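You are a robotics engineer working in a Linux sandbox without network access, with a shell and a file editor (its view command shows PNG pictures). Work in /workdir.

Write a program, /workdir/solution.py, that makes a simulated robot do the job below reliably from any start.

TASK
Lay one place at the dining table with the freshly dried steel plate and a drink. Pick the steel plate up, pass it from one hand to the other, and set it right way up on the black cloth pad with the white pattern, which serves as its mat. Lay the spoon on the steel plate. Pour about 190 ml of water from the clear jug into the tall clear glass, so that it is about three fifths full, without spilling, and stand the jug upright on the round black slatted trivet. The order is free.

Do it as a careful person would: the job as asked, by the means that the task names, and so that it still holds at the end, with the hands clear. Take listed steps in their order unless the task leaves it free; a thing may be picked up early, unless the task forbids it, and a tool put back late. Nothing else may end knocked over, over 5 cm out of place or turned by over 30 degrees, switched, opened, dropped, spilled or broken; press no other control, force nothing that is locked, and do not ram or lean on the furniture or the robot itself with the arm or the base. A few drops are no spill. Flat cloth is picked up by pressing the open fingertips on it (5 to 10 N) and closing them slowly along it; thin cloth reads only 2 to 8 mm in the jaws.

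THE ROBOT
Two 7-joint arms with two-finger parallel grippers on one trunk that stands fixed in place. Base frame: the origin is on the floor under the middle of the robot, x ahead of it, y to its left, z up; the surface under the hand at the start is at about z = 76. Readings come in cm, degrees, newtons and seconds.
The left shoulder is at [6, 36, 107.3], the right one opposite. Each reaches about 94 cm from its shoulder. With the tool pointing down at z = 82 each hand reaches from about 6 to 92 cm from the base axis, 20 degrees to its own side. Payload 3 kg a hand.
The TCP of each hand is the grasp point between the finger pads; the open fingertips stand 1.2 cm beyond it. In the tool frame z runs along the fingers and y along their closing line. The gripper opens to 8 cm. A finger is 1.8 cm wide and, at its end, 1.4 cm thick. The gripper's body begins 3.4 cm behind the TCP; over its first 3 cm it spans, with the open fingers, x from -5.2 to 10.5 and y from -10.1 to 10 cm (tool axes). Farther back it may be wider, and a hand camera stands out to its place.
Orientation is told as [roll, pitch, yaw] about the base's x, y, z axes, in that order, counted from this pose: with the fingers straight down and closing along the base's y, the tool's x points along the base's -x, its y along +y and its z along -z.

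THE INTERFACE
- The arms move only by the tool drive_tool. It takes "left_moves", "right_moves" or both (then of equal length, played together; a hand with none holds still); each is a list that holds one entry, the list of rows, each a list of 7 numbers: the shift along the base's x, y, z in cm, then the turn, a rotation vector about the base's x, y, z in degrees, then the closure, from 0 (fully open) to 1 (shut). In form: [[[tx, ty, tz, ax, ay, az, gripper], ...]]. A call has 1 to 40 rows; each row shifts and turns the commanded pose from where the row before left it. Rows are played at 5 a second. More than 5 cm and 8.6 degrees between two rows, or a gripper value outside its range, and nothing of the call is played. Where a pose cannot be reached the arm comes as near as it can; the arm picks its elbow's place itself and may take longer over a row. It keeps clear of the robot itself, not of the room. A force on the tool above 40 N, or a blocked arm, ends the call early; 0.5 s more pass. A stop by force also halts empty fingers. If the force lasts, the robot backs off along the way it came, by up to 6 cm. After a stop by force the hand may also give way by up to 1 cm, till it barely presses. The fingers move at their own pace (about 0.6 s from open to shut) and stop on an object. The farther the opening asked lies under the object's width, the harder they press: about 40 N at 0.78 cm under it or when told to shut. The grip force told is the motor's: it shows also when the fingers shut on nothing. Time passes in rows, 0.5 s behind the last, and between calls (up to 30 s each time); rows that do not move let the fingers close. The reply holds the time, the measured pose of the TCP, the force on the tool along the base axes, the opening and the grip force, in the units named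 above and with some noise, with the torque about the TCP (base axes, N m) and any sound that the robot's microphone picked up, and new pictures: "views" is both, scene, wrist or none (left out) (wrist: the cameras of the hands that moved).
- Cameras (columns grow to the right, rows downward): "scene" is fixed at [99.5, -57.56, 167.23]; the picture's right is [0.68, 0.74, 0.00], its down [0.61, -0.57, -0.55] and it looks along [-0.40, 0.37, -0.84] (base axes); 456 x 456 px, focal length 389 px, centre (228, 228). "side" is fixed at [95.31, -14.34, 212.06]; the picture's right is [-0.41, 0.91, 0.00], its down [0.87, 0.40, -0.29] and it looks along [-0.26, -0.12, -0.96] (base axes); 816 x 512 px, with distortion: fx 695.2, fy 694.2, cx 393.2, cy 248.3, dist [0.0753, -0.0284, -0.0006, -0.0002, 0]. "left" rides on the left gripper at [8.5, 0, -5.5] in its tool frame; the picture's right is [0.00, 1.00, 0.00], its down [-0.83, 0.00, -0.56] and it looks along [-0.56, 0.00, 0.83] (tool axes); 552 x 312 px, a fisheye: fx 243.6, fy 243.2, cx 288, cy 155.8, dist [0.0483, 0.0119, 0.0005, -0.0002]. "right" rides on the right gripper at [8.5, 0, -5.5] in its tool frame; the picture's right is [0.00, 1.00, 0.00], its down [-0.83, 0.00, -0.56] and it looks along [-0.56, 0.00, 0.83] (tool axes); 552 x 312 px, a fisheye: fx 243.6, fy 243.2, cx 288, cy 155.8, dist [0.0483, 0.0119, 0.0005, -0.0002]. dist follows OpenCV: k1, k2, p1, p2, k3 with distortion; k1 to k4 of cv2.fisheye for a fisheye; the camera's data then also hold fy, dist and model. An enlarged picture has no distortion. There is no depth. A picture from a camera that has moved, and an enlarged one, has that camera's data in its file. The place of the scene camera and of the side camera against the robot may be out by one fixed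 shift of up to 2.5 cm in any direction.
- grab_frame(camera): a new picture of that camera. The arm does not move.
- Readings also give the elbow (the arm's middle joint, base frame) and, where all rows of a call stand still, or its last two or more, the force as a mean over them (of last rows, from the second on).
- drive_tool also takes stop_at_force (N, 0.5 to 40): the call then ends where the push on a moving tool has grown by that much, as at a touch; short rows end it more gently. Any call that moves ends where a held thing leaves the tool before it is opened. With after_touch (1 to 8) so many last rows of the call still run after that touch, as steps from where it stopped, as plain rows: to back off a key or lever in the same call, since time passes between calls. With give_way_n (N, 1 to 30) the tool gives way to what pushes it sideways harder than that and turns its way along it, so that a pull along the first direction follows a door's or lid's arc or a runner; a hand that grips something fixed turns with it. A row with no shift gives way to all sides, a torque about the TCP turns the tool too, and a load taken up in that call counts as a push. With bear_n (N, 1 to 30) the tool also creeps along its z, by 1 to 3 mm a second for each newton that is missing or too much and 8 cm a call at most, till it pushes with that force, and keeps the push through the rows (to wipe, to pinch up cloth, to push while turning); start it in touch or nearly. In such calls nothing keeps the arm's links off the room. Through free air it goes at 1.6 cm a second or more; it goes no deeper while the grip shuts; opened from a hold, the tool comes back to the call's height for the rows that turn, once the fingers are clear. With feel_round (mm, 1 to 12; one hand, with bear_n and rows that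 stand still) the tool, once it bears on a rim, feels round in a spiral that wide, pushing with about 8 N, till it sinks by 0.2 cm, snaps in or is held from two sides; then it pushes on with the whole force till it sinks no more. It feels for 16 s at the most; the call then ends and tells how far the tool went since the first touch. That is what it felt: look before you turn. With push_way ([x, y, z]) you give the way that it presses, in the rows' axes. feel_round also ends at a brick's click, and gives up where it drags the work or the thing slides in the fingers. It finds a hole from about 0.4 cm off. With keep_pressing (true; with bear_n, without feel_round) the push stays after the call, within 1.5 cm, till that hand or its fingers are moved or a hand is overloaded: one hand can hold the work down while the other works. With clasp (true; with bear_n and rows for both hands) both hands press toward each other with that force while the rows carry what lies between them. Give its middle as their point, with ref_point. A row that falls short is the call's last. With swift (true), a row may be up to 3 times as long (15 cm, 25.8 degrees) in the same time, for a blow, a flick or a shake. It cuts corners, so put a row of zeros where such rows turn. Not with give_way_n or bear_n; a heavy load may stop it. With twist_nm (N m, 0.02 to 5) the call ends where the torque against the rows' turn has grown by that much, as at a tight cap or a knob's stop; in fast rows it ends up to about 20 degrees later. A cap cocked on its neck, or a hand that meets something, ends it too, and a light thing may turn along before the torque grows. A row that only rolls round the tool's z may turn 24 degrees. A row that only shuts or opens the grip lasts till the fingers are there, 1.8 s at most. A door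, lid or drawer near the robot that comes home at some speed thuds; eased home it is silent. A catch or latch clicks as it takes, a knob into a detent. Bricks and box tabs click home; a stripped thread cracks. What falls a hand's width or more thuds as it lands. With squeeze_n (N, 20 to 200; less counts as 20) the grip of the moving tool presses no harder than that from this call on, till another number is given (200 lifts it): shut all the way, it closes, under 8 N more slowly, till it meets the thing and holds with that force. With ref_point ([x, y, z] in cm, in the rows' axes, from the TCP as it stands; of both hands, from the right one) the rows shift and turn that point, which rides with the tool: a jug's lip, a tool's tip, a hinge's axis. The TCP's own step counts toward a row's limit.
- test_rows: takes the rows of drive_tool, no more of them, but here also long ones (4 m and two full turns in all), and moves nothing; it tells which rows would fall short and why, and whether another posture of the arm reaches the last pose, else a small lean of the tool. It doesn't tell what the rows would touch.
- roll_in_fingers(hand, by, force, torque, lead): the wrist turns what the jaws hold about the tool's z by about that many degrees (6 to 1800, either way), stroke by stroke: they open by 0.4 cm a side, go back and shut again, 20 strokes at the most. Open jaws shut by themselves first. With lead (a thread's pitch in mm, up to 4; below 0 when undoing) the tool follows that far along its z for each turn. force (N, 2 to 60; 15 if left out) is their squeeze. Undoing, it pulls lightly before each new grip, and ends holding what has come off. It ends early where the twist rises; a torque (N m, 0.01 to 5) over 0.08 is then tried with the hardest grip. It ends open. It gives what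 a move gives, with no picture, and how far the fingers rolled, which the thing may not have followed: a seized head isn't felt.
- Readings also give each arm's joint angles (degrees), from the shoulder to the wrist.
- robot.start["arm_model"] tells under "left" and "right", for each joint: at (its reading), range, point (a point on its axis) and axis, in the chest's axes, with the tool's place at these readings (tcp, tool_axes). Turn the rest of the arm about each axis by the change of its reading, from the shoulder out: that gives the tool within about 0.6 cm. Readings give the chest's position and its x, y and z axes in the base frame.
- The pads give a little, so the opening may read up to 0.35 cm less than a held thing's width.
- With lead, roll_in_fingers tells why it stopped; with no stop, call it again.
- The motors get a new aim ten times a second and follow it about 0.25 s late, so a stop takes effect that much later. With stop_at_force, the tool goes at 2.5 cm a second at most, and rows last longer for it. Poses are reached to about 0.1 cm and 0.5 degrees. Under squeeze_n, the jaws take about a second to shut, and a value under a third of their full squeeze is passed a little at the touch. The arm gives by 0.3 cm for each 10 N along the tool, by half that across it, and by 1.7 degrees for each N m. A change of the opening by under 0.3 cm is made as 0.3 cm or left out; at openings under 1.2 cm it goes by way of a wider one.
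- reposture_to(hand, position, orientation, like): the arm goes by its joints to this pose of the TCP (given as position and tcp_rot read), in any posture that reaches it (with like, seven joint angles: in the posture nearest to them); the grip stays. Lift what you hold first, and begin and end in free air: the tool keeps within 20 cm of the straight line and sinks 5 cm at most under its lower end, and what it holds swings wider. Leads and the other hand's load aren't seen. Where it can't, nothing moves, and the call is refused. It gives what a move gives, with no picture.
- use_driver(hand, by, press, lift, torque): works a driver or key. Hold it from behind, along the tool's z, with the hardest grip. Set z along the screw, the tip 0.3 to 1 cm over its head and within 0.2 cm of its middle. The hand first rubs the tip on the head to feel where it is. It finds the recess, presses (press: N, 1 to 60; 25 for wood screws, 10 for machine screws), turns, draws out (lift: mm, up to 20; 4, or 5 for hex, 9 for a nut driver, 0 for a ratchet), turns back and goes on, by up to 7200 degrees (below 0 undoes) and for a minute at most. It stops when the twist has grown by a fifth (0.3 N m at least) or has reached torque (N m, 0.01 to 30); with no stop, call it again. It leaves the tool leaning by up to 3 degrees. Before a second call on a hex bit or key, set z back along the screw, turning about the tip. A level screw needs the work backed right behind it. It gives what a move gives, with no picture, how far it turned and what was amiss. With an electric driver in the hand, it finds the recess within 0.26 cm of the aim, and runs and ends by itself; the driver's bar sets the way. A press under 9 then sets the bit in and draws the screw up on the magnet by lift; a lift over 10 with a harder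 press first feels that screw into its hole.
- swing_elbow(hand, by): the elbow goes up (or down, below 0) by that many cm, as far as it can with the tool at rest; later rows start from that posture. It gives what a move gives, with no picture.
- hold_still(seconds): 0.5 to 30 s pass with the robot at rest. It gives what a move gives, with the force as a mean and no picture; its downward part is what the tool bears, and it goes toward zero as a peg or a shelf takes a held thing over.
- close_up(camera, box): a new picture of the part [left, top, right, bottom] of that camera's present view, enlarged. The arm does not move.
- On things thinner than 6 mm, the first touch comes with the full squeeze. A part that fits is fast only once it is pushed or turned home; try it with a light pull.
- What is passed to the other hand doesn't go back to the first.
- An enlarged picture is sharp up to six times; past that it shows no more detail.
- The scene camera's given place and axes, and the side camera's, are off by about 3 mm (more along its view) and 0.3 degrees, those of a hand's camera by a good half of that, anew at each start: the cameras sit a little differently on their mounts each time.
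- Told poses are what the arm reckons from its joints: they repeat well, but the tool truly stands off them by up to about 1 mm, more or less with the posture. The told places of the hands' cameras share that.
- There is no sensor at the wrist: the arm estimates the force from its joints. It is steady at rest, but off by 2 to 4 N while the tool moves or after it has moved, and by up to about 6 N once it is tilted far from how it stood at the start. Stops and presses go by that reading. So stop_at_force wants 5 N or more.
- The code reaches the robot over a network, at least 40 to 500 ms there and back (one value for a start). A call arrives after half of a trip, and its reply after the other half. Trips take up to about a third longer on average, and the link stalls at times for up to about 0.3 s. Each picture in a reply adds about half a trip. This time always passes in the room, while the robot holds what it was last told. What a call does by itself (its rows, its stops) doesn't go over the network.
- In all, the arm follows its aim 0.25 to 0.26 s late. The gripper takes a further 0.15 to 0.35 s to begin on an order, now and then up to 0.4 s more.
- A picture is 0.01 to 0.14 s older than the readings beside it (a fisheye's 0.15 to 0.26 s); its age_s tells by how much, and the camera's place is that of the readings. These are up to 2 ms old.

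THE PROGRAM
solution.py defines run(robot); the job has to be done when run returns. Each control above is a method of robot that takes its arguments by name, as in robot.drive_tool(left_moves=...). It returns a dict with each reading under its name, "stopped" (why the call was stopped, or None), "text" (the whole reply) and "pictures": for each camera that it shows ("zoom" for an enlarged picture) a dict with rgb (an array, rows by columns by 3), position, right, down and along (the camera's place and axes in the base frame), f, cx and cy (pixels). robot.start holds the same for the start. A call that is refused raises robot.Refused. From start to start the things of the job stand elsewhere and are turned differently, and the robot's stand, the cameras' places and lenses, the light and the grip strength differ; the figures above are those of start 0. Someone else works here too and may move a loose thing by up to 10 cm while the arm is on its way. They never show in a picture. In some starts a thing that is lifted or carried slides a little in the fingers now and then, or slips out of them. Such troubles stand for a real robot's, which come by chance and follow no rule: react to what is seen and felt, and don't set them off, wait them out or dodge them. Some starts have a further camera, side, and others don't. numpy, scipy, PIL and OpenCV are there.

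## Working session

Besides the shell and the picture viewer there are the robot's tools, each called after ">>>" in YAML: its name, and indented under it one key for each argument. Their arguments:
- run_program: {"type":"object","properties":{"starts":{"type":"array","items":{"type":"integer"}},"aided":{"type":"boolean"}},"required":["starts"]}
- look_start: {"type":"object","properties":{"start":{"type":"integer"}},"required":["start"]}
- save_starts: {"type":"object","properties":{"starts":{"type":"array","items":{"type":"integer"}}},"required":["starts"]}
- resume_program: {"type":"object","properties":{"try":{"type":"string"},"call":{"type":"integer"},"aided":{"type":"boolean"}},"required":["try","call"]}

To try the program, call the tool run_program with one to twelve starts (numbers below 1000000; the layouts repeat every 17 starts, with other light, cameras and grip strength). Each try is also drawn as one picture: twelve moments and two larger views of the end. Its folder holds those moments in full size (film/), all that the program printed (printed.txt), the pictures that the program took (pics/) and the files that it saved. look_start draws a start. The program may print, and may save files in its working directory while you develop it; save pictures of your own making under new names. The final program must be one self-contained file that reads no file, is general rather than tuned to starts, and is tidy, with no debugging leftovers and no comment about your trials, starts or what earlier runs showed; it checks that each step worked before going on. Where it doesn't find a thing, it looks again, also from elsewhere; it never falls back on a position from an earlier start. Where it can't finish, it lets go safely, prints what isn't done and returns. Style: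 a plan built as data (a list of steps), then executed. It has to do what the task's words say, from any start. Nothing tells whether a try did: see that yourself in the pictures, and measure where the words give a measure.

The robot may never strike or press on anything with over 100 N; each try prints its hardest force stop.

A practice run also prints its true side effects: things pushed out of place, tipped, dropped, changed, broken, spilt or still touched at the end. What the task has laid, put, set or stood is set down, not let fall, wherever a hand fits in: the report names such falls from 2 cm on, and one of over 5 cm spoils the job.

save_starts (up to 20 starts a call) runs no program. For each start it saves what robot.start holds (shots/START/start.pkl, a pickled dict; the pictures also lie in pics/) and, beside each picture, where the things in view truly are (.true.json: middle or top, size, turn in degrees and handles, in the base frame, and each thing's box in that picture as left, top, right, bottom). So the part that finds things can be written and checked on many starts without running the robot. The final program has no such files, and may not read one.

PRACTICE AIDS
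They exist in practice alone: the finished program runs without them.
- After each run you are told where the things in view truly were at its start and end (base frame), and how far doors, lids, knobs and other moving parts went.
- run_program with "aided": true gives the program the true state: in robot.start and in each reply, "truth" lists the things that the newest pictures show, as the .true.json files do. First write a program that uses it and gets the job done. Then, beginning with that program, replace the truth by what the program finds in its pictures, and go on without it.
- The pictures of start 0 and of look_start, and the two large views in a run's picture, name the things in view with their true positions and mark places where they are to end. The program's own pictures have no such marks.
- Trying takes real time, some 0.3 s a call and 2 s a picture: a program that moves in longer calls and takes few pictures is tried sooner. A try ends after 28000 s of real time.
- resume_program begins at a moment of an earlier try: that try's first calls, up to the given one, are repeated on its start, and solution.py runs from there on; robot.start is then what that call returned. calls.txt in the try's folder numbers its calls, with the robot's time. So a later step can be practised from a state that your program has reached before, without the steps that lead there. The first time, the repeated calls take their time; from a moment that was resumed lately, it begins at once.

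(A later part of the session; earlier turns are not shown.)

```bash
        plate = giver.aim @ self.held[giver.side].frame
        option = self.swing_in(self.options(taker, self.take_routes(plate), anchor=3, skip=['pad'], avoid=giver.balls()), 'take the plate')
        side, flip, _ = option.tag
        self.check_plate(giver, [giver, taker])
        plate = giver.aim @ self.held[giver.side].frame
        grip = plate @ standing((0, 0, 0), side) @ plate_grip(*PLATE_TAKEN, flip)
        taker.go(backed(grip, 6))
        taker.go(grip, speed=1, stop_at_force=8)
        if not 0.08 < taker.grip(1) < 0.8:
            taker.grip(0.3)
            taker.move(backed(grip, 10))
            raise Trouble('the second hand missed the rim')
        self.flip = flip
        self.hold(taker, 'plate', inverse(plate_grip(*PLATE_TAKEN, flip)), PLATE_BALLS)
        del self.held[giver.side]
        giver.grip(0.25)
        giver.go(backed(giver.aim, 7), speed=1.5)
        giver.go(backed(giver.aim, 8))
        giver.grip(0)

    def take_routes(self, plate):
        routes = {}
        for side in (150, 180, 210):
            for flip in (1, -1):
                grip = plate @ standing((0, 0, 0), side) @ plate_grip(*PLATE_TAKEN, flip)
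                for azimuth in (60, 90, 120):
                    routes[side, flip, azimuth] = (abs(side - 180) / 30, [shifted(backed(grip, 10), Z * 9), backed(grip, 6), grip,
                                                                         *self.ease_route(azimuth, flip)[:5]])
        return routes

    def set_plate(self):
        arm, watcher = self.taker, self.other(self.taker)
        self.find('pad', [watcher])
        self.check_plate(arm, [watcher, arm])
        slip = inverse(plate_grip(*PLATE_TAKEN, self.flip) @ self.held[arm.side].frame)
        routes = {azimuth: (0, [arm.aim, *self.ease_route(azimuth, self.flip, slip)]) for azimuth in range(0, 360, 15)}
        options = self.options(arm, routes, arm.joints, skip=['pad'], load=NOTHING)
        if not options:
            raise Trouble('there is no free way to the pad')
        _, over, touch, *easing, away, up = options[0].route
        arm.go(over, speed=2, spin=4, eased=True)
        arm.go(shifted(touch, Z * 3), speed=1.5)
        arm.move(touch, speed=0.5, stop_at_force=12)
        arm.grip(1, squeeze=20)
        for key in easing:
            arm.move(key, speed=0.4, spin=2)
        arm.grip(0.45)
        del self.held[arm.side]
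        self.things['plate'] = standing(self.plate_goal())
        arm.go(backed(arm.aim, 6), speed=1)
        arm.go(at_height(arm.aim, up[2, 3]))
        arm.grip(0)
        self.rest(arm)
        self.find('plate', [watcher])
        if gap(self.place('plate'), self.place('pad')) > 4:
            raise Trouble('the plate is off the pad')

    # the spoon

    def spoon_route(self, spoon, way):
        grip = spoon @ aimed(SPOON_GRIP, -Z, way * X)
        return [shifted(grip, Z * 28), shifted(grip, Z * 18), grip, shifted(grip, Z * 18)]

    def lay_route(self, azimuth, frame):
        goal = self.things['plate'] @ standing((0, 0, 0), azimuth) @ SPOON_ON_PLATE @ inverse(frame)
        return [shifted(goal, Z * 16), goal, shifted(goal, Z * 25)]

    def pick_spoon(self):
        spoon = self.find('spoon')
        routes = {}
        for way in (1, -1):
            route = self.spoon_route(spoon, way)
            for azimuth in range(0, 360, 30):
                routes[way, azimuth] = (1 - way, route + self.lay_route(azimuth, inverse(route[2]) @ spoon))
        options = [option for arm in self.arms.values()
                   for option in self.options(arm, routes, anchor=2, skip=['plate', 'pad'], avoid=NOTHING)]
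        if not options:
            raise Trouble('there is no free way to the spoon')
        arm = self.worker = max(options, key=lambda option: option.merit).arm
        self.rest(self.other(arm))
        arm.grip(0.6)
        option = self.swing_in(self.options(arm, routes, anchor=2, skip=['plate', 'pad']), 'the spoon')
        arm.go(option.route[1])
        spoon = self.seen('spoon', arm, spoon, 2.0)
        if spoon is None:
            raise Trouble('the spoon is not where it was')
        if np.dot(spoon[:3, 0], self.things['spoon'][:3, 0]) < 0.9:
            raise Trouble('the spoon has been turned')
        _, over, grip, lifted = self.spoon_route(spoon, option.tag[0])
        arm.go(over, shifted(grip, Z * 2.5), speed=2)
        arm.move(grip, speed=0.5, stop_at_force=8)
        if not 0.15 < arm.grip(1) < 1.6:
            raise Trouble('the fingers missed the spoon')
        self.hold(arm, 'spoon', inverse(arm.aim) @ spoon, np.array([(x, 0, 1, 1.5) for x in (-7, -2, 3, 7)]))
        arm.go(shifted(arm.aim, Z * 3), speed=1)
        arm.go(lifted, speed=2)
        if arm.width < 0.15:
            raise Trouble('the spoon slipped out')

    def lay_spoon(self):
        arm = self.worker
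        self.find('plate', [self.other(arm)])
        self.rest(self.other(arm))
        routes = {azimuth: (0, [arm.aim, *self.lay_route(azimuth, self.held[arm.side].frame)]) for azimuth in range(0, 360, 15)}
        options = self.options(arm, routes, arm.joints, skip=['plate', 'pad'])
        if not options:
            raise Trouble('there is no free way to the plate')
        _, over, goal, up = options[0].route
        arm.go(over, eased=True)
        arm.go(shifted(goal, Z * 2.5), speed=2)
        arm.move(shifted(goal, -Z * 0.8), speed=0.25, stop_at_force=6)
        arm.grip(0.65)
        self.things['spoon'] = arm.aim @ self.held.pop(arm.side).frame
        arm.go(shifted(arm.aim, Z * 3), speed=1)
        arm.go(up)
        arm.grip(0)

    # the jug

    def pour_options(self, arm, start, joints, grip, avoid=None):
        routes = {}
        for azimuth in range(0, 360, 15):
            keys = [pouring(self.things['glass'], azimuth, tilt) @ grip for tilt in (0, 30, 45, 55, 65, 72, 100)]
            routes[azimuth] = (np.linalg.norm(turn_between(start, keys[0])) / 60, [start, *keys])
        return self.options(arm, routes, joints, skip=['jug', 'glass'], load=placed(inverse(grip), JUG_BALLS), avoid=avoid)

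    def trivet_options(self, arm, start, joints, grip, avoid=None):
        routes = {}
        for azimuth in range(0, 360, 15):
            goal = standing(self.place('trivet') + Z * SHAPES['trivet'].top, azimuth) @ grip
            keys = [shifted(goal, Z * (CARRY_HEIGHT - 1)), goal, backed(goal, 8), shifted(backed(goal, 8), Z * 21)]
            routes[azimuth] = (np.linalg.norm(turn_between(start, goal)) / 60, [start, *keys])
        return self.options(arm, routes, joints, skip=['jug', 'trivet'], load=NOTHING, avoid=avoid)

    def handle_route(self, jug, side):
        grip = jug @ jug_grip(side)
        return [shifted(backed(grip, 8), Z * 24), backed(grip, 8), grip, shifted(grip, Z * CARRY_HEIGHT)]

    def pick_jug(self):
        for name in ('glass', 'trivet', 'jug'):
            jug = self.find(name)
        for arm in self.arms.values():
            self.rest(arm)
        options = []
        for arm in self.arms.values():
            routes = {side: (0, self.handle_route(jug, side)) for side in (1, -1)}
            for pick in self.options(arm, routes, anchor=2, skip=['jug']):
                grip, merits = jug_grip(pick.tag), []
                for pour in self.pour_options(arm, pick.route[-1], pick.joints[-1], grip)[:3]:
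                    merits += [pour.merit + stand.merit for stand in self.trivet_options(arm, pour.route[1], pour.joints[1], grip)[:1]]
                if merits:
                    options.append(pick._replace(merit=pick.merit + max(merits)))
        option = self.swing_in(options, "the jug's handle")
        arm = self.worker = option.arm
        _, before, grip, lifted = option.route
        arm.grip(0.75)
        arm.go(before, speed=2, eased=True)
        arm.go(grip, speed=1, stop_at_force=10)
        if not 5.5 < arm.grip(0) < 7.4:
            arm.grip(0.75)
            arm.move(before, speed=1)
            raise Trouble('the fingers are not in the handle')
        sagged = pose(vec(7, 0, 14)) @ pose(axes=turn(-Y * JUG_SAG)) @ pose(vec(-7, 0, -14))
        self.hold(arm, 'jug', inverse(jug_grip(option.tag)) @ sagged, JUG_BALLS)
        arm.go(shifted(grip, Z * 3), speed=0.5)
        arm.go(lifted, speed=1.5, eased=True)

    def watch_glass(self, arm, swept):
        """Put a hand camera where it sees the water's surface against the bare table."""
        glass, routes = self.place('glass'), {}
        posts = self.posts(['glass'])
        for azimuth in range(0, 360, 20):
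            for slant, distance in ((56, 34), (50, 42), (56, 52)):
                goal = arm.looking(glass + Z * 9, azimuth, slant, distance)
                behind = np.c_[glass + heading(azimuth) * vec(4, 9, 14)[:, None], np.full(3, 3.0)]
                sight = np.c_[np.linspace((goal @ arm.mount)[:3, 3], glass + Z * 7, 8)[:-2], np.full(6, 3.0)]
                cost = (np.clip(-room_to_posts(behind[None], posts)[0], 0, 2)
                        + np.clip(-room_to_balls(sight[None], swept)[0], 0, 9) + distance / 15)
                routes[azimuth, distance] = (cost, [goal])
        self.swing_in(self.options(arm, routes, avoid=np.vstack([swept, self.taken_by(self.other(arm))])), 'watch the glass')

    def pour(self):
        arm, watcher = self.worker, self.other(self.worker)
        grip = inverse(self.held[arm.side].frame)
        pours = [pour for pour in self.pour_options(arm, arm.aim, arm.joints, grip)[:6]
                 if self.trivet_options(arm, pour.route[1], pour.joints[1], grip) and arm.reaches(*pour.route[1:])]
        if not pours:
            raise Trouble('there is no free way to pour')
        azimuth, route = pours[0].tag, pours[0].route
        body = np.vstack([HAND, self.held[arm.side].balls])
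        self.watch_glass(watcher, placed(np.concatenate([between(route[0], route[1], 0.5)[None], route[1:]]), body).reshape(-1, 4))
        glass = self.things['glass']

        def tilt_to(*tilts, **options):
            arm.go(*[self.tool_for(arm, pouring(glass, azimuth, tilt)) for tilt in tilts], **options)

        def snap_glass():
            return self.snap(watcher, carry(glass, np.vstack([circle(5.5, -1, 8), circle(5.5, 14, 8)])))

        tilt_to(0, speed=1.5, spin=3, eased=True)
        tilt_to(30, 45, speed=1.2, spin=2.5)
        self.seen_in_hand(arm, [watcher, arm], (0.5, 0.5, 0.5, 1.5, 2, 3), (7, 0, 14))
        empty, tilt = snap_glass(), 45.0
        try:
            while self.poured < WATER - 6 and tilt < 100:
                tilt += 2.0 if self.poured < 10 else np.clip((WATER - self.poured) / 45, 0.25, 2.0)
                tilt_to(tilt, speed=0.4, spin=0.4)
                self.link.wait(1.0 if self.poured < 10 else 2.5)
                self.poured = water_in(glass, snap_glass(), empty)
        finally:
            tilt_to(*[back for back in (72, 65, 55, 45, 30, 0) if back < tilt], speed=1.5, spin=3)
        self.poured = water_in(glass, snap_glass(), empty)
        self.rest(watcher)

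    def stand_jug(self):
        arm, watcher = self.worker, self.other(self.worker)
        self.find('trivet', [watcher])
        self.rest(watcher)
        options = [option for option in self.trivet_options(arm, arm.aim, arm.joints, inverse(self.held[arm.side].frame))[:6]
                   if arm.reaches(*option.route[1:])]
        if not options:
            raise Trouble('there is no free way to the trivet')
        _, over, goal, _, up = options[0].route
        arm.go(over, speed=1.5, spin=3, eased=True)
        arm.go(shifted(goal, Z * 2), speed=1.5, eased=True)
        arm.move(shifted(goal, -Z * 1.0), speed=0.25, stop_at_force=10)
        self.things['jug'] = standing(self.place('trivet') + Z * SHAPES['trivet'].top, options[0].tag)
        arm.grip(0.75)
        del self.held[arm.side]
        arm.go(backed(arm.aim, 8), speed=1)
        arm.go(at_height(arm.aim, up[2, 3]))
        arm.grip(0)
        self.rest(arm)
        self.find('jug')


# ------------------------------------------------------------------ the plan

PLAN = [Job.find_things, Job.pick_plate, Job.pass_plate, Job.set_plate, Job.pick_spoon, Job.lay_spoon, Job.pick_jug, Job.pour, Job.stand_jug]


def run(robot):
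    job = Job(robot)
    for step in PLAN:
        step(job)
E
cat > dev/harness.py <<'E'

# ---- dev harness: logs to log.txt, never feeds truth into the program
import os,sys,time as _t,pickle,functools,traceback
np.set_printoptions(suppress=True,precision=1,linewidth=200)
_N={'plate':'steel plate','trivet':'trivet','pad':'pot holder','jug':'water jug','glass':'tall glass','spoon':'spoon'}
_log=open('log.txt','w'); _T={}; _J=[None]; _K=[0]; _last={}
def L(*a): print('[%d]'%_K[0],*a,file=_log,flush=True)
class _R:
    def __init__(s,r): s._r=r; s.start=r.start; s.Refused=r.Refused; s._up(r.start)
    def _up(s,rep):
        for t in rep.get('truth') or []:
            o=_T.get(t['name']); _T[t['name']]=t
            n=[k for k in _N if _N[k]==t['name']]
            if n and o and _J[0] and n[0] in _J[0].things and gap(o['centre'],t['centre'])>1.5: L('!! MOVED',n[0],o['centre'],'->',t['centre'],t.get('yaw'),t.get('tilt'))
    def __getattr__(s,k):
        f=getattr(s._r,k)
        def g(**kw):
            _K[0]+=1
            try: rep=f(**kw)
            except s.Refused as e: L('refused',k,str(e)[:200]); raise
            s._up(rep)
            if k=='test_rows' and 'fall short' in rep['text']: L('short',rep['text'][:200])
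            if k!='test_rows':
                x=[l for l in rep['text'].split('\n') if l and not l.startswith(('left_','right_','time','chest','stops so far','hardest','picture','zoom','scene','left:','right:','truth'))]
                if x and k not in('close_up','grab_frame'): L('  text',k,str(x)[:260])
            return rep
        return g
def tframe(n):
    o=_T.get(_N[n])
    if not o: return None
    return vec(*o['centre'])-(2.2*heading(o['yaw']) if n=='jug' and not o['tilt']>8 else 0),o.get('yaw',0),o.get('tilt',0)
def wrapf(cls,name,after):
    f=getattr(cls,name) if cls else globals()[name]
    @functools.wraps(f)
    def g(*a,**k):
        r=f(*a,**k); after(r,*a,**k); return r
    if cls: setattr(cls,name,g)
    else: globals()[name]=g
def _keep(tag,obj):
    os.makedirs('keep',exist_ok=True); pickle.dump(obj,open('keep/%03d_%s.pkl'%(_K[0],tag),'wb'))
def _vd(v): return {k:x for k,x in v.__dict__.items()}
def _m(r,name,view,*a,**k):
    t=tframe(name); L(' measure',name,'%.2f'%r[0],r[1][:3,3],'yaw %.0f'%bearing(r[1][:3,0]),'' if t is None else 'err %s yaw %.1f true z %.1f tilt %s'%((r[1][:3,3]-t[0])[:2],wrap(bearing(r[1][:3,0])-t[1]) if name in('jug','spoon') else 0,t[0][2],t[2]))
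wrapf(None,'measure',_m)
_CEN={'plate':vec(0,0,1.35),'jug':vec(2.2,0,10.5),'spoon':vec(0,0,.8)}
def _rf(r,edges,frame,views,spread,*a,**k):
    if a:
        d=inverse(frame)@r[0]; L('  refine',np.round(r[1],2).tolist(),'shift',d[:3,3],'turn',Rotation.from_matrix(d[:3,:3]).as_rotvec(degrees=True)); _keep('refine',(edges,frame,[_vd(v) for v in views],r,dict(_T)))
wrapf(None,'refine',_rf)
def _h(r,job,arm,*a,**k):
    h=job.held[arm.side]; F=arm.measured@h.frame; o=_T.get(_N[h.name])
    L(' in hand',h.name,r,'w',arm.width,'' if not o else 'err %s tilt %.1f/%s yaw %.0f/%s'%(carry(F,_CEN[h.name][None])[0]-o['centre'],np.degrees(np.arccos(F[2,2])),o['tilt'],bearing(F[:3,0]),o['yaw']))
wrapf(Robot,'seen_in_hand',_h)
wrapf(Robot,'swing_in',lambda r,job,o,what: what.startswith(('look','rest','survey')) or L(' way',what,r.arm.side,r.tag,'merit %.1f of %d'%(r.merit,len(o)),np.degrees(r.arm.joints).round()))
wrapf(Arm,'grip',lambda r,arm,c,**k: L('  grip',arm.side,c,'w',r,'F',arm.link.reply[arm.side+'_gripper_force'],arm.force,'z %.1f'%arm.measured[2,3]))
def _w(r,glass,view,empty,*a,**k):
    j=_J[0]; a_=j.worker; F=a_.measured@j.held[a_.side].frame if a_.side in j.held else np.eye(4); L(' water','%.0f'%(r if np.isscalar(r) else r[0]),'tilt %.1f/%s'%(np.degrees(np.arccos(F[2,2])),_T.get('water jug',{}).get('tilt')),'Fz',a_.force[2]); _keep('water',(glass,_vd(view),_vd(empty)))
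wrapf(None,'water_in',_w)
_init=Job.__init__
def _i(s,r): _init(s,r); _J[0]=s
Job.__init__=_i
def _step(f):
    @functools.wraps(f)
    def g(job,*a,**k):
        L('==',f.__name__,'t',job.link.reply['time'],'cpu %.0f'%_t.process_time())
        try: return f(job,*a,**k)
        except Trouble as e: L('TROUBLE',e); raise
    return g
PLAN=[_step(p) if callable(p) else p._replace(action=_step(p.action)) for p in PLAN]
_run=run
def run(robot):
    _run(_R(robot))
E
dev/build.sh dev/harness.py; cat > dev/l.sh <<'E'
#!/bin/bash
# l.sh [n] [grep -v pattern]: logs of last n runs
for d in $(ls -dtr /workdir/runs/* | tail -${1:-1}); do echo "#### $d"; grep -Ev "${2:-^$}" $d/log.txt | cut -c1-${3:-200}; done
E
chmod +x dev/l.sh
```

```text
1318 solution.py
```

>>> run_program:
  starts: [0]
  aided: true

```text
start 0: the program crashed; ended at 171 s after 116 calls; force stops 0; side effects: none; picture: runs/018_start0/film.png
truly, at the start (base frame, cm): steel plate middle [53.5, -45.0, 77.4], turned -175.0 degrees; pot holder middle [48.5, -17.9, 76.9]; spoon middle [70.0, -2.0, 76.8], turned -90.0 degrees; water jug middle [78.0, -52.4, 86.5], turned -90.0 degrees; tall glass middle [80.4, -32.2, 82.3], turned -107.0 degrees; trivet middle [88.6, -17.2, 76.9], turned -178.0 degrees
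truly, at the end (base frame, cm): steel plate middle [48.6, -18.1, 79.2], turned 178.0 degrees; pot holder middle [48.5, -17.9, 76.9]; spoon middle [69.5, -0.6, 76.8], turned -85.0 degrees; water jug middle [78.0, -52.4, 86.5], turned -90.0 degrees; tall glass middle [80.4, -32.2, 82.3], turned -107.0 degrees; trivet middle [88.6, -17.2, 76.9], turned -178.0 degrees; lid middle [84.9, -2.6, 77.1], turned -44.0 degrees; toothpick tube middle [86.3, -1.1, 77.1], turned -44.0 degrees; bag of snacks middle [89.6, 10.4, 79.2]; bag of rolls middle [85.3, 28.0, 79.0]
Traceback (most recent call last):
  File "solution.py", line 1318, in run
    _run(_R(robot))
    ~~~~^^^^^^^^^^^
  File "solution.py", line 1246, in run
    step(job)
    ~~~~^^^^^
  File "solution.py", line 1312, in g
    try: return f(job,*a,**k)
                ~^^^^^^^^^^^^
  File "solution.py", line 1097, in pick_spoon
    arm.go(lifted, speed=2)
    ~~~~~~^^^^^^^^^^^^^^^^^
  File "solution.py", line 339, in go
    raise Trouble(f'the {self.side} hand was stopped: {reason.strip()}')
<run_path>.Trouble: the right hand was stopped: stopped in row 4 (right hand): the held thing left the tool; the commanded pose is now the measured one
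```

```bash
cd /workdir; dev/l.sh
```

```text
#### /workdir/runs/018_start0
[0] == find_things t 0.0 cpu 0
[1]   text drive_tool ["right joints allow a turn about the tool's z of: [130.0, -260.0]"]
[1]   grip right 0 w 8.01 F 0.0 [ 0.3 -0.1  0.2] z 119.7
[2]   text drive_tool ["left joints allow a turn about the tool's z of: [240.0, -80.0]"]
[2]   grip left 0 w 8.01 F 0.1 [ 0. -0. -0.] z 120.0
[4]   text drive_tool ["right joints allow a turn about the tool's z of: [130.0, -200.0]"]
[8]   text drive_tool ["left joints allow a turn about the tool's z of: [290.0, -70.0]"]
[12]   text drive_tool ["right joints allow a turn about the tool's z of: [120.0, -200.0]"]
[16]   text drive_tool ["left joints allow a turn about the tool's z of: [270.0, -70.0]"]
[20]   text drive_tool ["left joints allow a turn about the tool's z of: [290.0, -180.0]"]
[22]   text drive_tool ["right joints allow a turn about the tool's z of: [120.0, -210.0]"]
[24]  measure jug 0.62 [ 77.8 -50.4  76. ] yaw -91 err [-0.2 -0.2] yaw -0.6 true z 86.5 tilt 0
[26]   text drive_tool ["right joints allow a turn about the tool's z of: [120.0, -220.0]"]
[28]  measure glass 0.63 [ 80.4 -32.5  76. ] yaw 0 err [-0.  -0.3] yaw 0.0 true z 82.3 tilt 0
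[30]   text drive_tool ["right joints allow a turn about the tool's z of: [120.0, -210.0]"]
[32]  measure trivet 0.70 [ 88.6 -17.6  76. ] yaw 0 err [-0.  -0.4] yaw 0.0 true z 76.9 tilt 0
[34]   text drive_tool ["right joints allow a turn about the tool's z of: [120.0, -210.0]"]
[36]  measure pad 0.52 [ 48.6 -18.2  76. ] yaw 0 err [ 0.1 -0.3] yaw 0.0 true z 76.9 tilt 0
[36] == pick_plate t 43.6 cpu 9
[38]   text drive_tool ["right joints allow a turn about the tool's z of: [120.0, -210.0]"]
[40]  measure plate 0.53 [ 53.4 -45.3  76. ] yaw 0 err [-0.1 -0.3] yaw 0.0 true z 77.4 tilt 0
[41]   text drive_tool ["right joints allow a turn about the tool's z of: [120.0, -210.0]"]
[41]   grip right 0.2 w 6.4 F 0.1 [-0.9  1.9  1.4] z 111.8
[43]   text drive_tool ["right joints allow a turn about the tool's z of: [140.0, -190.0]"]
[44]  way the plate right (260, 1) merit 11.7 of 16 [-15.  -8. -10. 126.   7.  64. -18.]
[45]   text drive_tool ["right joints allow a turn about the tool's z of: [150.0, -190.0]"]
[47]  measure plate 0.31 [ 53.  -45.2  76. ] yaw 0 err [-0.5 -0.2] yaw 0.0 true z 77.4 tilt 0
[48]   text drive_tool ["right joints allow a turn about the tool's z of: [180.0, -230.0]"]
[49]   text drive_tool ["right joints allow a turn about the tool's z of: [180.0, -230.0]"]
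[50]   text drive_tool ["right joints allow a turn about the tool's z of: [180.0, -230.0]"]
[50]   grip right 1 w 2.57 F 19.0 [-0.7  2.4  3.7] z 78.1
[51]   text drive_tool ["right joints allow a turn about the tool's z of: [180.0, -230.0]"]
[52]   text drive_tool ["right joints allow a turn about the tool's z of: [180.0, -220.0]"]
[53]   text drive_tool ["right joints allow a turn about the tool's z of: [180.0, -220.0]"]
[54]   text drive_tool ["right joints allow a turn about the tool's z of: [180.0, -220.0]"]
[54]   grip right 1 w 0.36 F 40.3 [-1.2  0.4  2.4] z 81.3
[55]   text drive_tool ["right joints allow a turn about the tool's z of: [170.0, -220.0]"]
[57]   refine [0.27] shift [ 0.1  0.6 -1.1] turn [-1.  -5.4 -0. ]
[57]  in hand plate True w 0.34 err [-0.   0.1 -0.3] tilt 16.5/17 yaw -100/-177.0
[57] == pass_plate t 75.7 cpu 10
[58]   text drive_tool ["right joints allow a turn about the tool's z of: [160.0, -160.0]"]
[60]   refine [0.26] shift [-0.1  0.  -0. ] turn [0.1 0.1 0. ]
[60]  in hand plate True w 0.34 err [ 0.   0.3 -0.2] tilt 7.8/7 yaw -90/-167.0
[61]   text drive_tool ["left joints allow a turn about the tool's z of: [290.0, -180.0]"]
[61]   grip left 0.3 w 5.59 F 0.0 [0.1 0.1 0.1] z 120.0
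[63]   text drive_tool ["left joints allow a turn about the tool's z of: [170.0, -150.0]"]
[64]  way take the plate left (180, -1, 90) merit 11.0 of 6 [-27.  -3.  48. 132.  94.  66. -38.]
[68]   refine [0.21, 0.38] shift [0.5 0.3 0.2] turn [-0.  -0.7 -0. ]
[68]  in hand plate True w 0.34 err [ 0.3 -0.2 -0.1] tilt 7.1/7 yaw -90/-167.0
[69]   text drive_tool ["left joints allow a turn about the tool's z of: [150.0, -170.0]"]
[70]   text drive_tool ["left joints allow a turn about the tool's z of: [150.0, -170.0]"]
[71]   text drive_tool ["left joints allow a turn about the tool's z of: [150.0, -170.0]"]
[71]   grip left 1 w 0.21 F 39.8 [1.6 3.3 1.3] z 98.9
[72]   text drive_tool ["right joints allow a turn about the tool's z of: [160.0, -160.0]"]
[72]   grip right 0.25 w 6.01 F 0.0 [-0.9  0.1  1.3] z 95.9
[73]   text drive_tool ["right joints allow a turn about the tool's z of: [160.0, -160.0]"]
[74]   text drive_tool ["right joints allow a turn about the tool's z of: [160.0, -160.0]"]
[75]   text drive_tool ["right joints allow a turn about the tool's z of: [160.0, -160.0]"]
[75]   grip right 0 w 8.01 F 0.0 [-1.   1.2  1.8] z 104.7
[75] == set_plate t 107.7 cpu 11
[77]   text drive_tool ["right joints allow a turn about the tool's z of: [180.0, -270.0]"]
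[79]  measure pad 0.44 [ 48.5 -18.2  76. ] yaw -0 err [ 0.  -0.3] yaw 0.0 true z 76.9 tilt 0
[83]   refine [0.41, 0.28] shift [ 0.1  0.4 -0. ] turn [ 0.4  1.1 -0. ]
[83]  in hand plate True w 0.21 err [ 0.  -0.1 -0.1] tilt 6.8/7 yaw 90/-167.0
[84]   text drive_tool ["left joints allow a turn about the tool's z of: [250.0, -150.0]"]
[85]   text drive_tool ["left joints allow a turn about the tool's z of: [240.0, -160.0]"]
[86]   text drive_tool ["left joints allow a turn about the tool's z of: [230.0, -170.0]"]
[87]   text drive_tool ["left joints allow a turn about the tool's z of: [230.0, -170.0]"]
[87]   grip left 1 w 0.21 F 20.0 [ 1.4  2.2 -0.7] z 85.5
[88]   text drive_tool ["left joints allow a turn about the tool's z of: [240.0, -170.0]"]
[89]   text drive_tool ["left joints allow a turn about the tool's z of: [240.0, -160.0]"]
[90]   text drive_tool ["left joints allow a turn about the tool's z of: [250.0, -160.0]"]
[91]   text drive_tool ["left joints allow a turn about the tool's z of: [250.0, -160.0]"]
[91]   grip left 0.45 w 4.42 F 0.0 [0.7 1.3 1.3] z 81.7
[92]   text drive_tool ["left joints allow a turn about the tool's z of: [250.0, -160.0]"]
[93]   text drive_tool ["left joints allow a turn about the tool's z of: [190.0, -130.0]"]
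[94]   text drive_tool ["left joints allow a turn about the tool's z of: [190.0, -130.0]"]
[94]   grip left 0 w 8.01 F 0.0 [-0.1  0.8  0.1] z 107.4
[96]   text drive_tool ["left joints allow a turn about the tool's z of: [290.0, -180.0]"]
[98]   text drive_tool ["right joints allow a turn about the tool's z of: [180.0, -200.0]"]
[100]  measure plate 0.54 [ 48.6 -18.3  77.8] yaw 0 err [-0.  -0.2] yaw 0.0 true z 79.2 tilt 1
[100] == pick_spoon t 146.5 cpu 14
[102]   text drive_tool ["right joints allow a turn about the tool's z of: [110.0, -240.0]"]
[104]  measure spoon 0.46 [70.  -2.3 76. ] yaw -90 err [-0.  -0.3] yaw -0.3 true z 76.8 tilt 0
[105]   text drive_tool ["right joints allow a turn about the tool's z of: [110.0, -240.0]"]
[105]   grip right 0.6 w 3.22 F 0.0 [-0.6  2.4  0.7] z 113.1
[107]   text drive_tool ["right joints allow a turn about the tool's z of: [180.0, -170.0]"]
[108]  way the spoon right (1, 0) merit 6.0 of 25 [  2.  38.  36.  74. -22.  76. -52.]
[109]   text drive_tool ["right joints allow a turn about the tool's z of: [180.0, -170.0]"]
[111]  measure spoon 0.43 [70.  -2.2 76. ] yaw -90 err [ 0.  -0.2] yaw -0.0 true z 76.8 tilt 0
[112]   text drive_tool ["right joints allow a turn about the tool's z of: [200.0, -170.0]"]
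[113]   text drive_tool ["right joints allow a turn about the tool's z of: [200.0, -170.0]"]
[114]   text drive_tool ["right joints allow a turn about the tool's z of: [200.0, -170.0]"]
[114]   grip right 1 w 0.73 F 40.0 [-0.   1.4  1.2] z 77.5
[115]   text drive_tool ["right joints allow a turn about the tool's z of: [200.0, -170.0]"]
[116]   text drive_tool ["right joints allow a turn about the tool's z of: [200.0, -170.0]", 'stopped in row 4 (right hand): the held thing left the tool; the commanded pose is now the measured one']
[116] TROUBLE the right hand was stopped: stopped in row 4 (right hand): the held thing left the tool; the commanded pose is now the measured one
```

```bash
cd /workdir && wc -l src/*.py dev/*.py && cat src/a_base.py
```

```text
  164 src/a_base.py
  256 src/b_arm.py
  225 src/c_see.py
  255 src/d_job.py
  346 src/e_steps.py
   16 dev/chair.py
   39 dev/collect.py
    7 dev/ds.py
   72 dev/harness.py
   14 dev/lay.py
  124 dev/lib0.py
   18 dev/null.py
   19 dev/rect.py
   19 dev/t_see.py
 1574 total
"""Lay one place at the table: the plate on its mat, the spoon on the plate,
water in the glass and the jug on the trivet.

Lengths are in cm, angles in degrees, poses are 4 x 4 matrices in the base frame.
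The job is the list PLAN at the end of the file; run() executes it.
"""
import warnings
from collections import namedtuple

import cv2
import numpy as np
from scipy.spatial.transform import Rotation

TABLE = 76.0
X, Y, Z = np.eye(3)


class Trouble(Exception):
    """A step did not work out; the plan decides where to go on."""


# ------------------------------------------------------------------ geometry

def vec(*values):
    return np.array(values, float)


def unit(v):
    return np.asarray(v, float) / np.linalg.norm(v, axis=-1, keepdims=True)


def sin(angle):
    return np.sin(np.radians(angle))


def cos(angle):
    return np.cos(np.radians(angle))


def heading(angle):
    """Level unit vector(s) at this angle from the base's x."""
    return np.stack([cos(angle), sin(angle), np.zeros(np.shape(angle))], -1)


def bearing(v):
    return np.degrees(np.arctan2(v[1], v[0]))


def wrap(angle):
    return (angle + 180.0) % 360.0 - 180.0


def gap(a, b):
    """Level distance between two points."""
    return float(np.hypot(a[0] - b[0], a[1] - b[1]))


def turn(rotvec):
    return Rotation.from_rotvec(rotvec, degrees=True).as_matrix()


def turn_between(start, end):
    return Rotation.from_matrix(end[..., :3, :3] @ np.swapaxes(start[..., :3, :3], -1, -2)).as_rotvec(degrees=True)


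def pose(position=(0, 0, 0), axes=np.eye(3)):
    shape = np.broadcast_shapes(np.shape(position)[:-1], np.shape(axes)[:-2])
    result = np.tile(np.eye(4), shape + (1, 1))
    result[..., :3, :3], result[..., :3, 3] = axes, position
    return result


def aimed(position, z, x):
    """Pose whose z is given and whose x is as near to the given one as can be."""
    z = unit(z)
    x = unit(x - np.dot(x, z) * z)
    return pose(position, np.c_[x, np.cross(z, x), z])


def standing(position, yaw=0.0):
    return pose(position, turn(Z * yaw))


def shifted(start, shift):
    return pose(start[:3, 3] + shift, start[:3, :3])


def backed(start, distance):
    return shifted(start, -distance * start[:3, 2])


def at_height(start, z):
    return shifted(start, Z * (z - start[2, 3]))


def carry(frame, points):
    """Points of a frame (or of many frames) in the base frame."""
    return points @ np.swapaxes(frame[..., :3, :3], -1, -2) + frame[..., None, :3, 3]


def inverse(frame):
    return np.linalg.inv(frame)


def between(start, end, share):
    position = start[..., :3, 3] + share * (end[..., :3, 3] - start[..., :3, 3])
    return pose(position, turn(share * turn_between(start, end)) @ start[..., :3, :3])


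def steps_between(start, end, length, angle):
    shift = np.linalg.norm(end[..., :3, 3] - start[..., :3, 3], axis=-1).max()
    swing = np.linalg.norm(turn_between(start, end), axis=-1).max()
    return int(max(1, np.ceil(shift / length - 1e-6), np.ceil(swing / angle - 1e-6)))


def circle(radius, height, count=72):
    return heading(np.arange(count) * 360.0 / count) * radius + Z * height


# ------------------------------------------------------------------- cameras

class View:
    """A picture with the camera that took it."""

    def __init__(self, data):
        self.rgb = data['rgb']
        self.frame = pose(data['position'], np.c_[data['right'], data['down'], data['along']])
        self.focal = vec(data['f'], data.get('fy') or data['f'])
        self.centre = vec(data['cx'], data['cy'])
        self.fisheye = data.get('model') == 'fisheye'
        self.dist = np.r_[data['dist'] if data.get('model') else [], np.zeros(5)]
        self.size = vec(*self.rgb.shape[1::-1])

    def project(self, points, frame=None):
        frame = self.frame if frame is None else frame
        local = (np.asarray(points) - frame[:3, 3]) @ frame[:3, :3]
        side, depth, k = local[..., :2], local[..., 2:], self.dist
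        if self.fisheye:
            radius = np.linalg.norm(side, axis=-1, keepdims=True) + 1e-9
            angle = np.arctan2(radius, depth)
            flat = side / radius * angle * np.polyval([k[3], k[2], k[1], k[0], 1], np.minimum(angle, 1.6) ** 2)
        else:
            flat = side / np.maximum(depth, 1e-3)
            if k.any():
                flat = flat * np.polyval([k[4], k[1], k[0], 1], np.minimum((flat ** 2).sum(-1, keepdims=True), 1.5))
        return flat * self.focal + self.centre

    def shows(self, pixels, border=2):
        return ((pixels > border) & (pixels < self.size - border)).all(-1)

    def scale_at(self, point):
        """Pixels to a centimetre at this point."""
        return self.focal[0] / np.linalg.norm(point - self.frame[:3, 3])


def sample(image, pixels):
    """Values of an image at pixel places of any shape."""
    flat = np.clip(pixels.reshape(-1, 2) - 0.5, -9, 9999).astype(np.float32)
    count = len(flat)
    flat = np.vstack([flat, np.zeros((-count % 1024, 2), np.float32)]).reshape(-1, 1024, 2)
    values = cv2.remap(image, flat, None, cv2.INTER_LINEAR, borderMode=cv2.BORDER_CONSTANT)
    return values.reshape((-1,) + image.shape[2:])[:count].reshape(pixels.shape[:-1] + image.shape[2:])
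```

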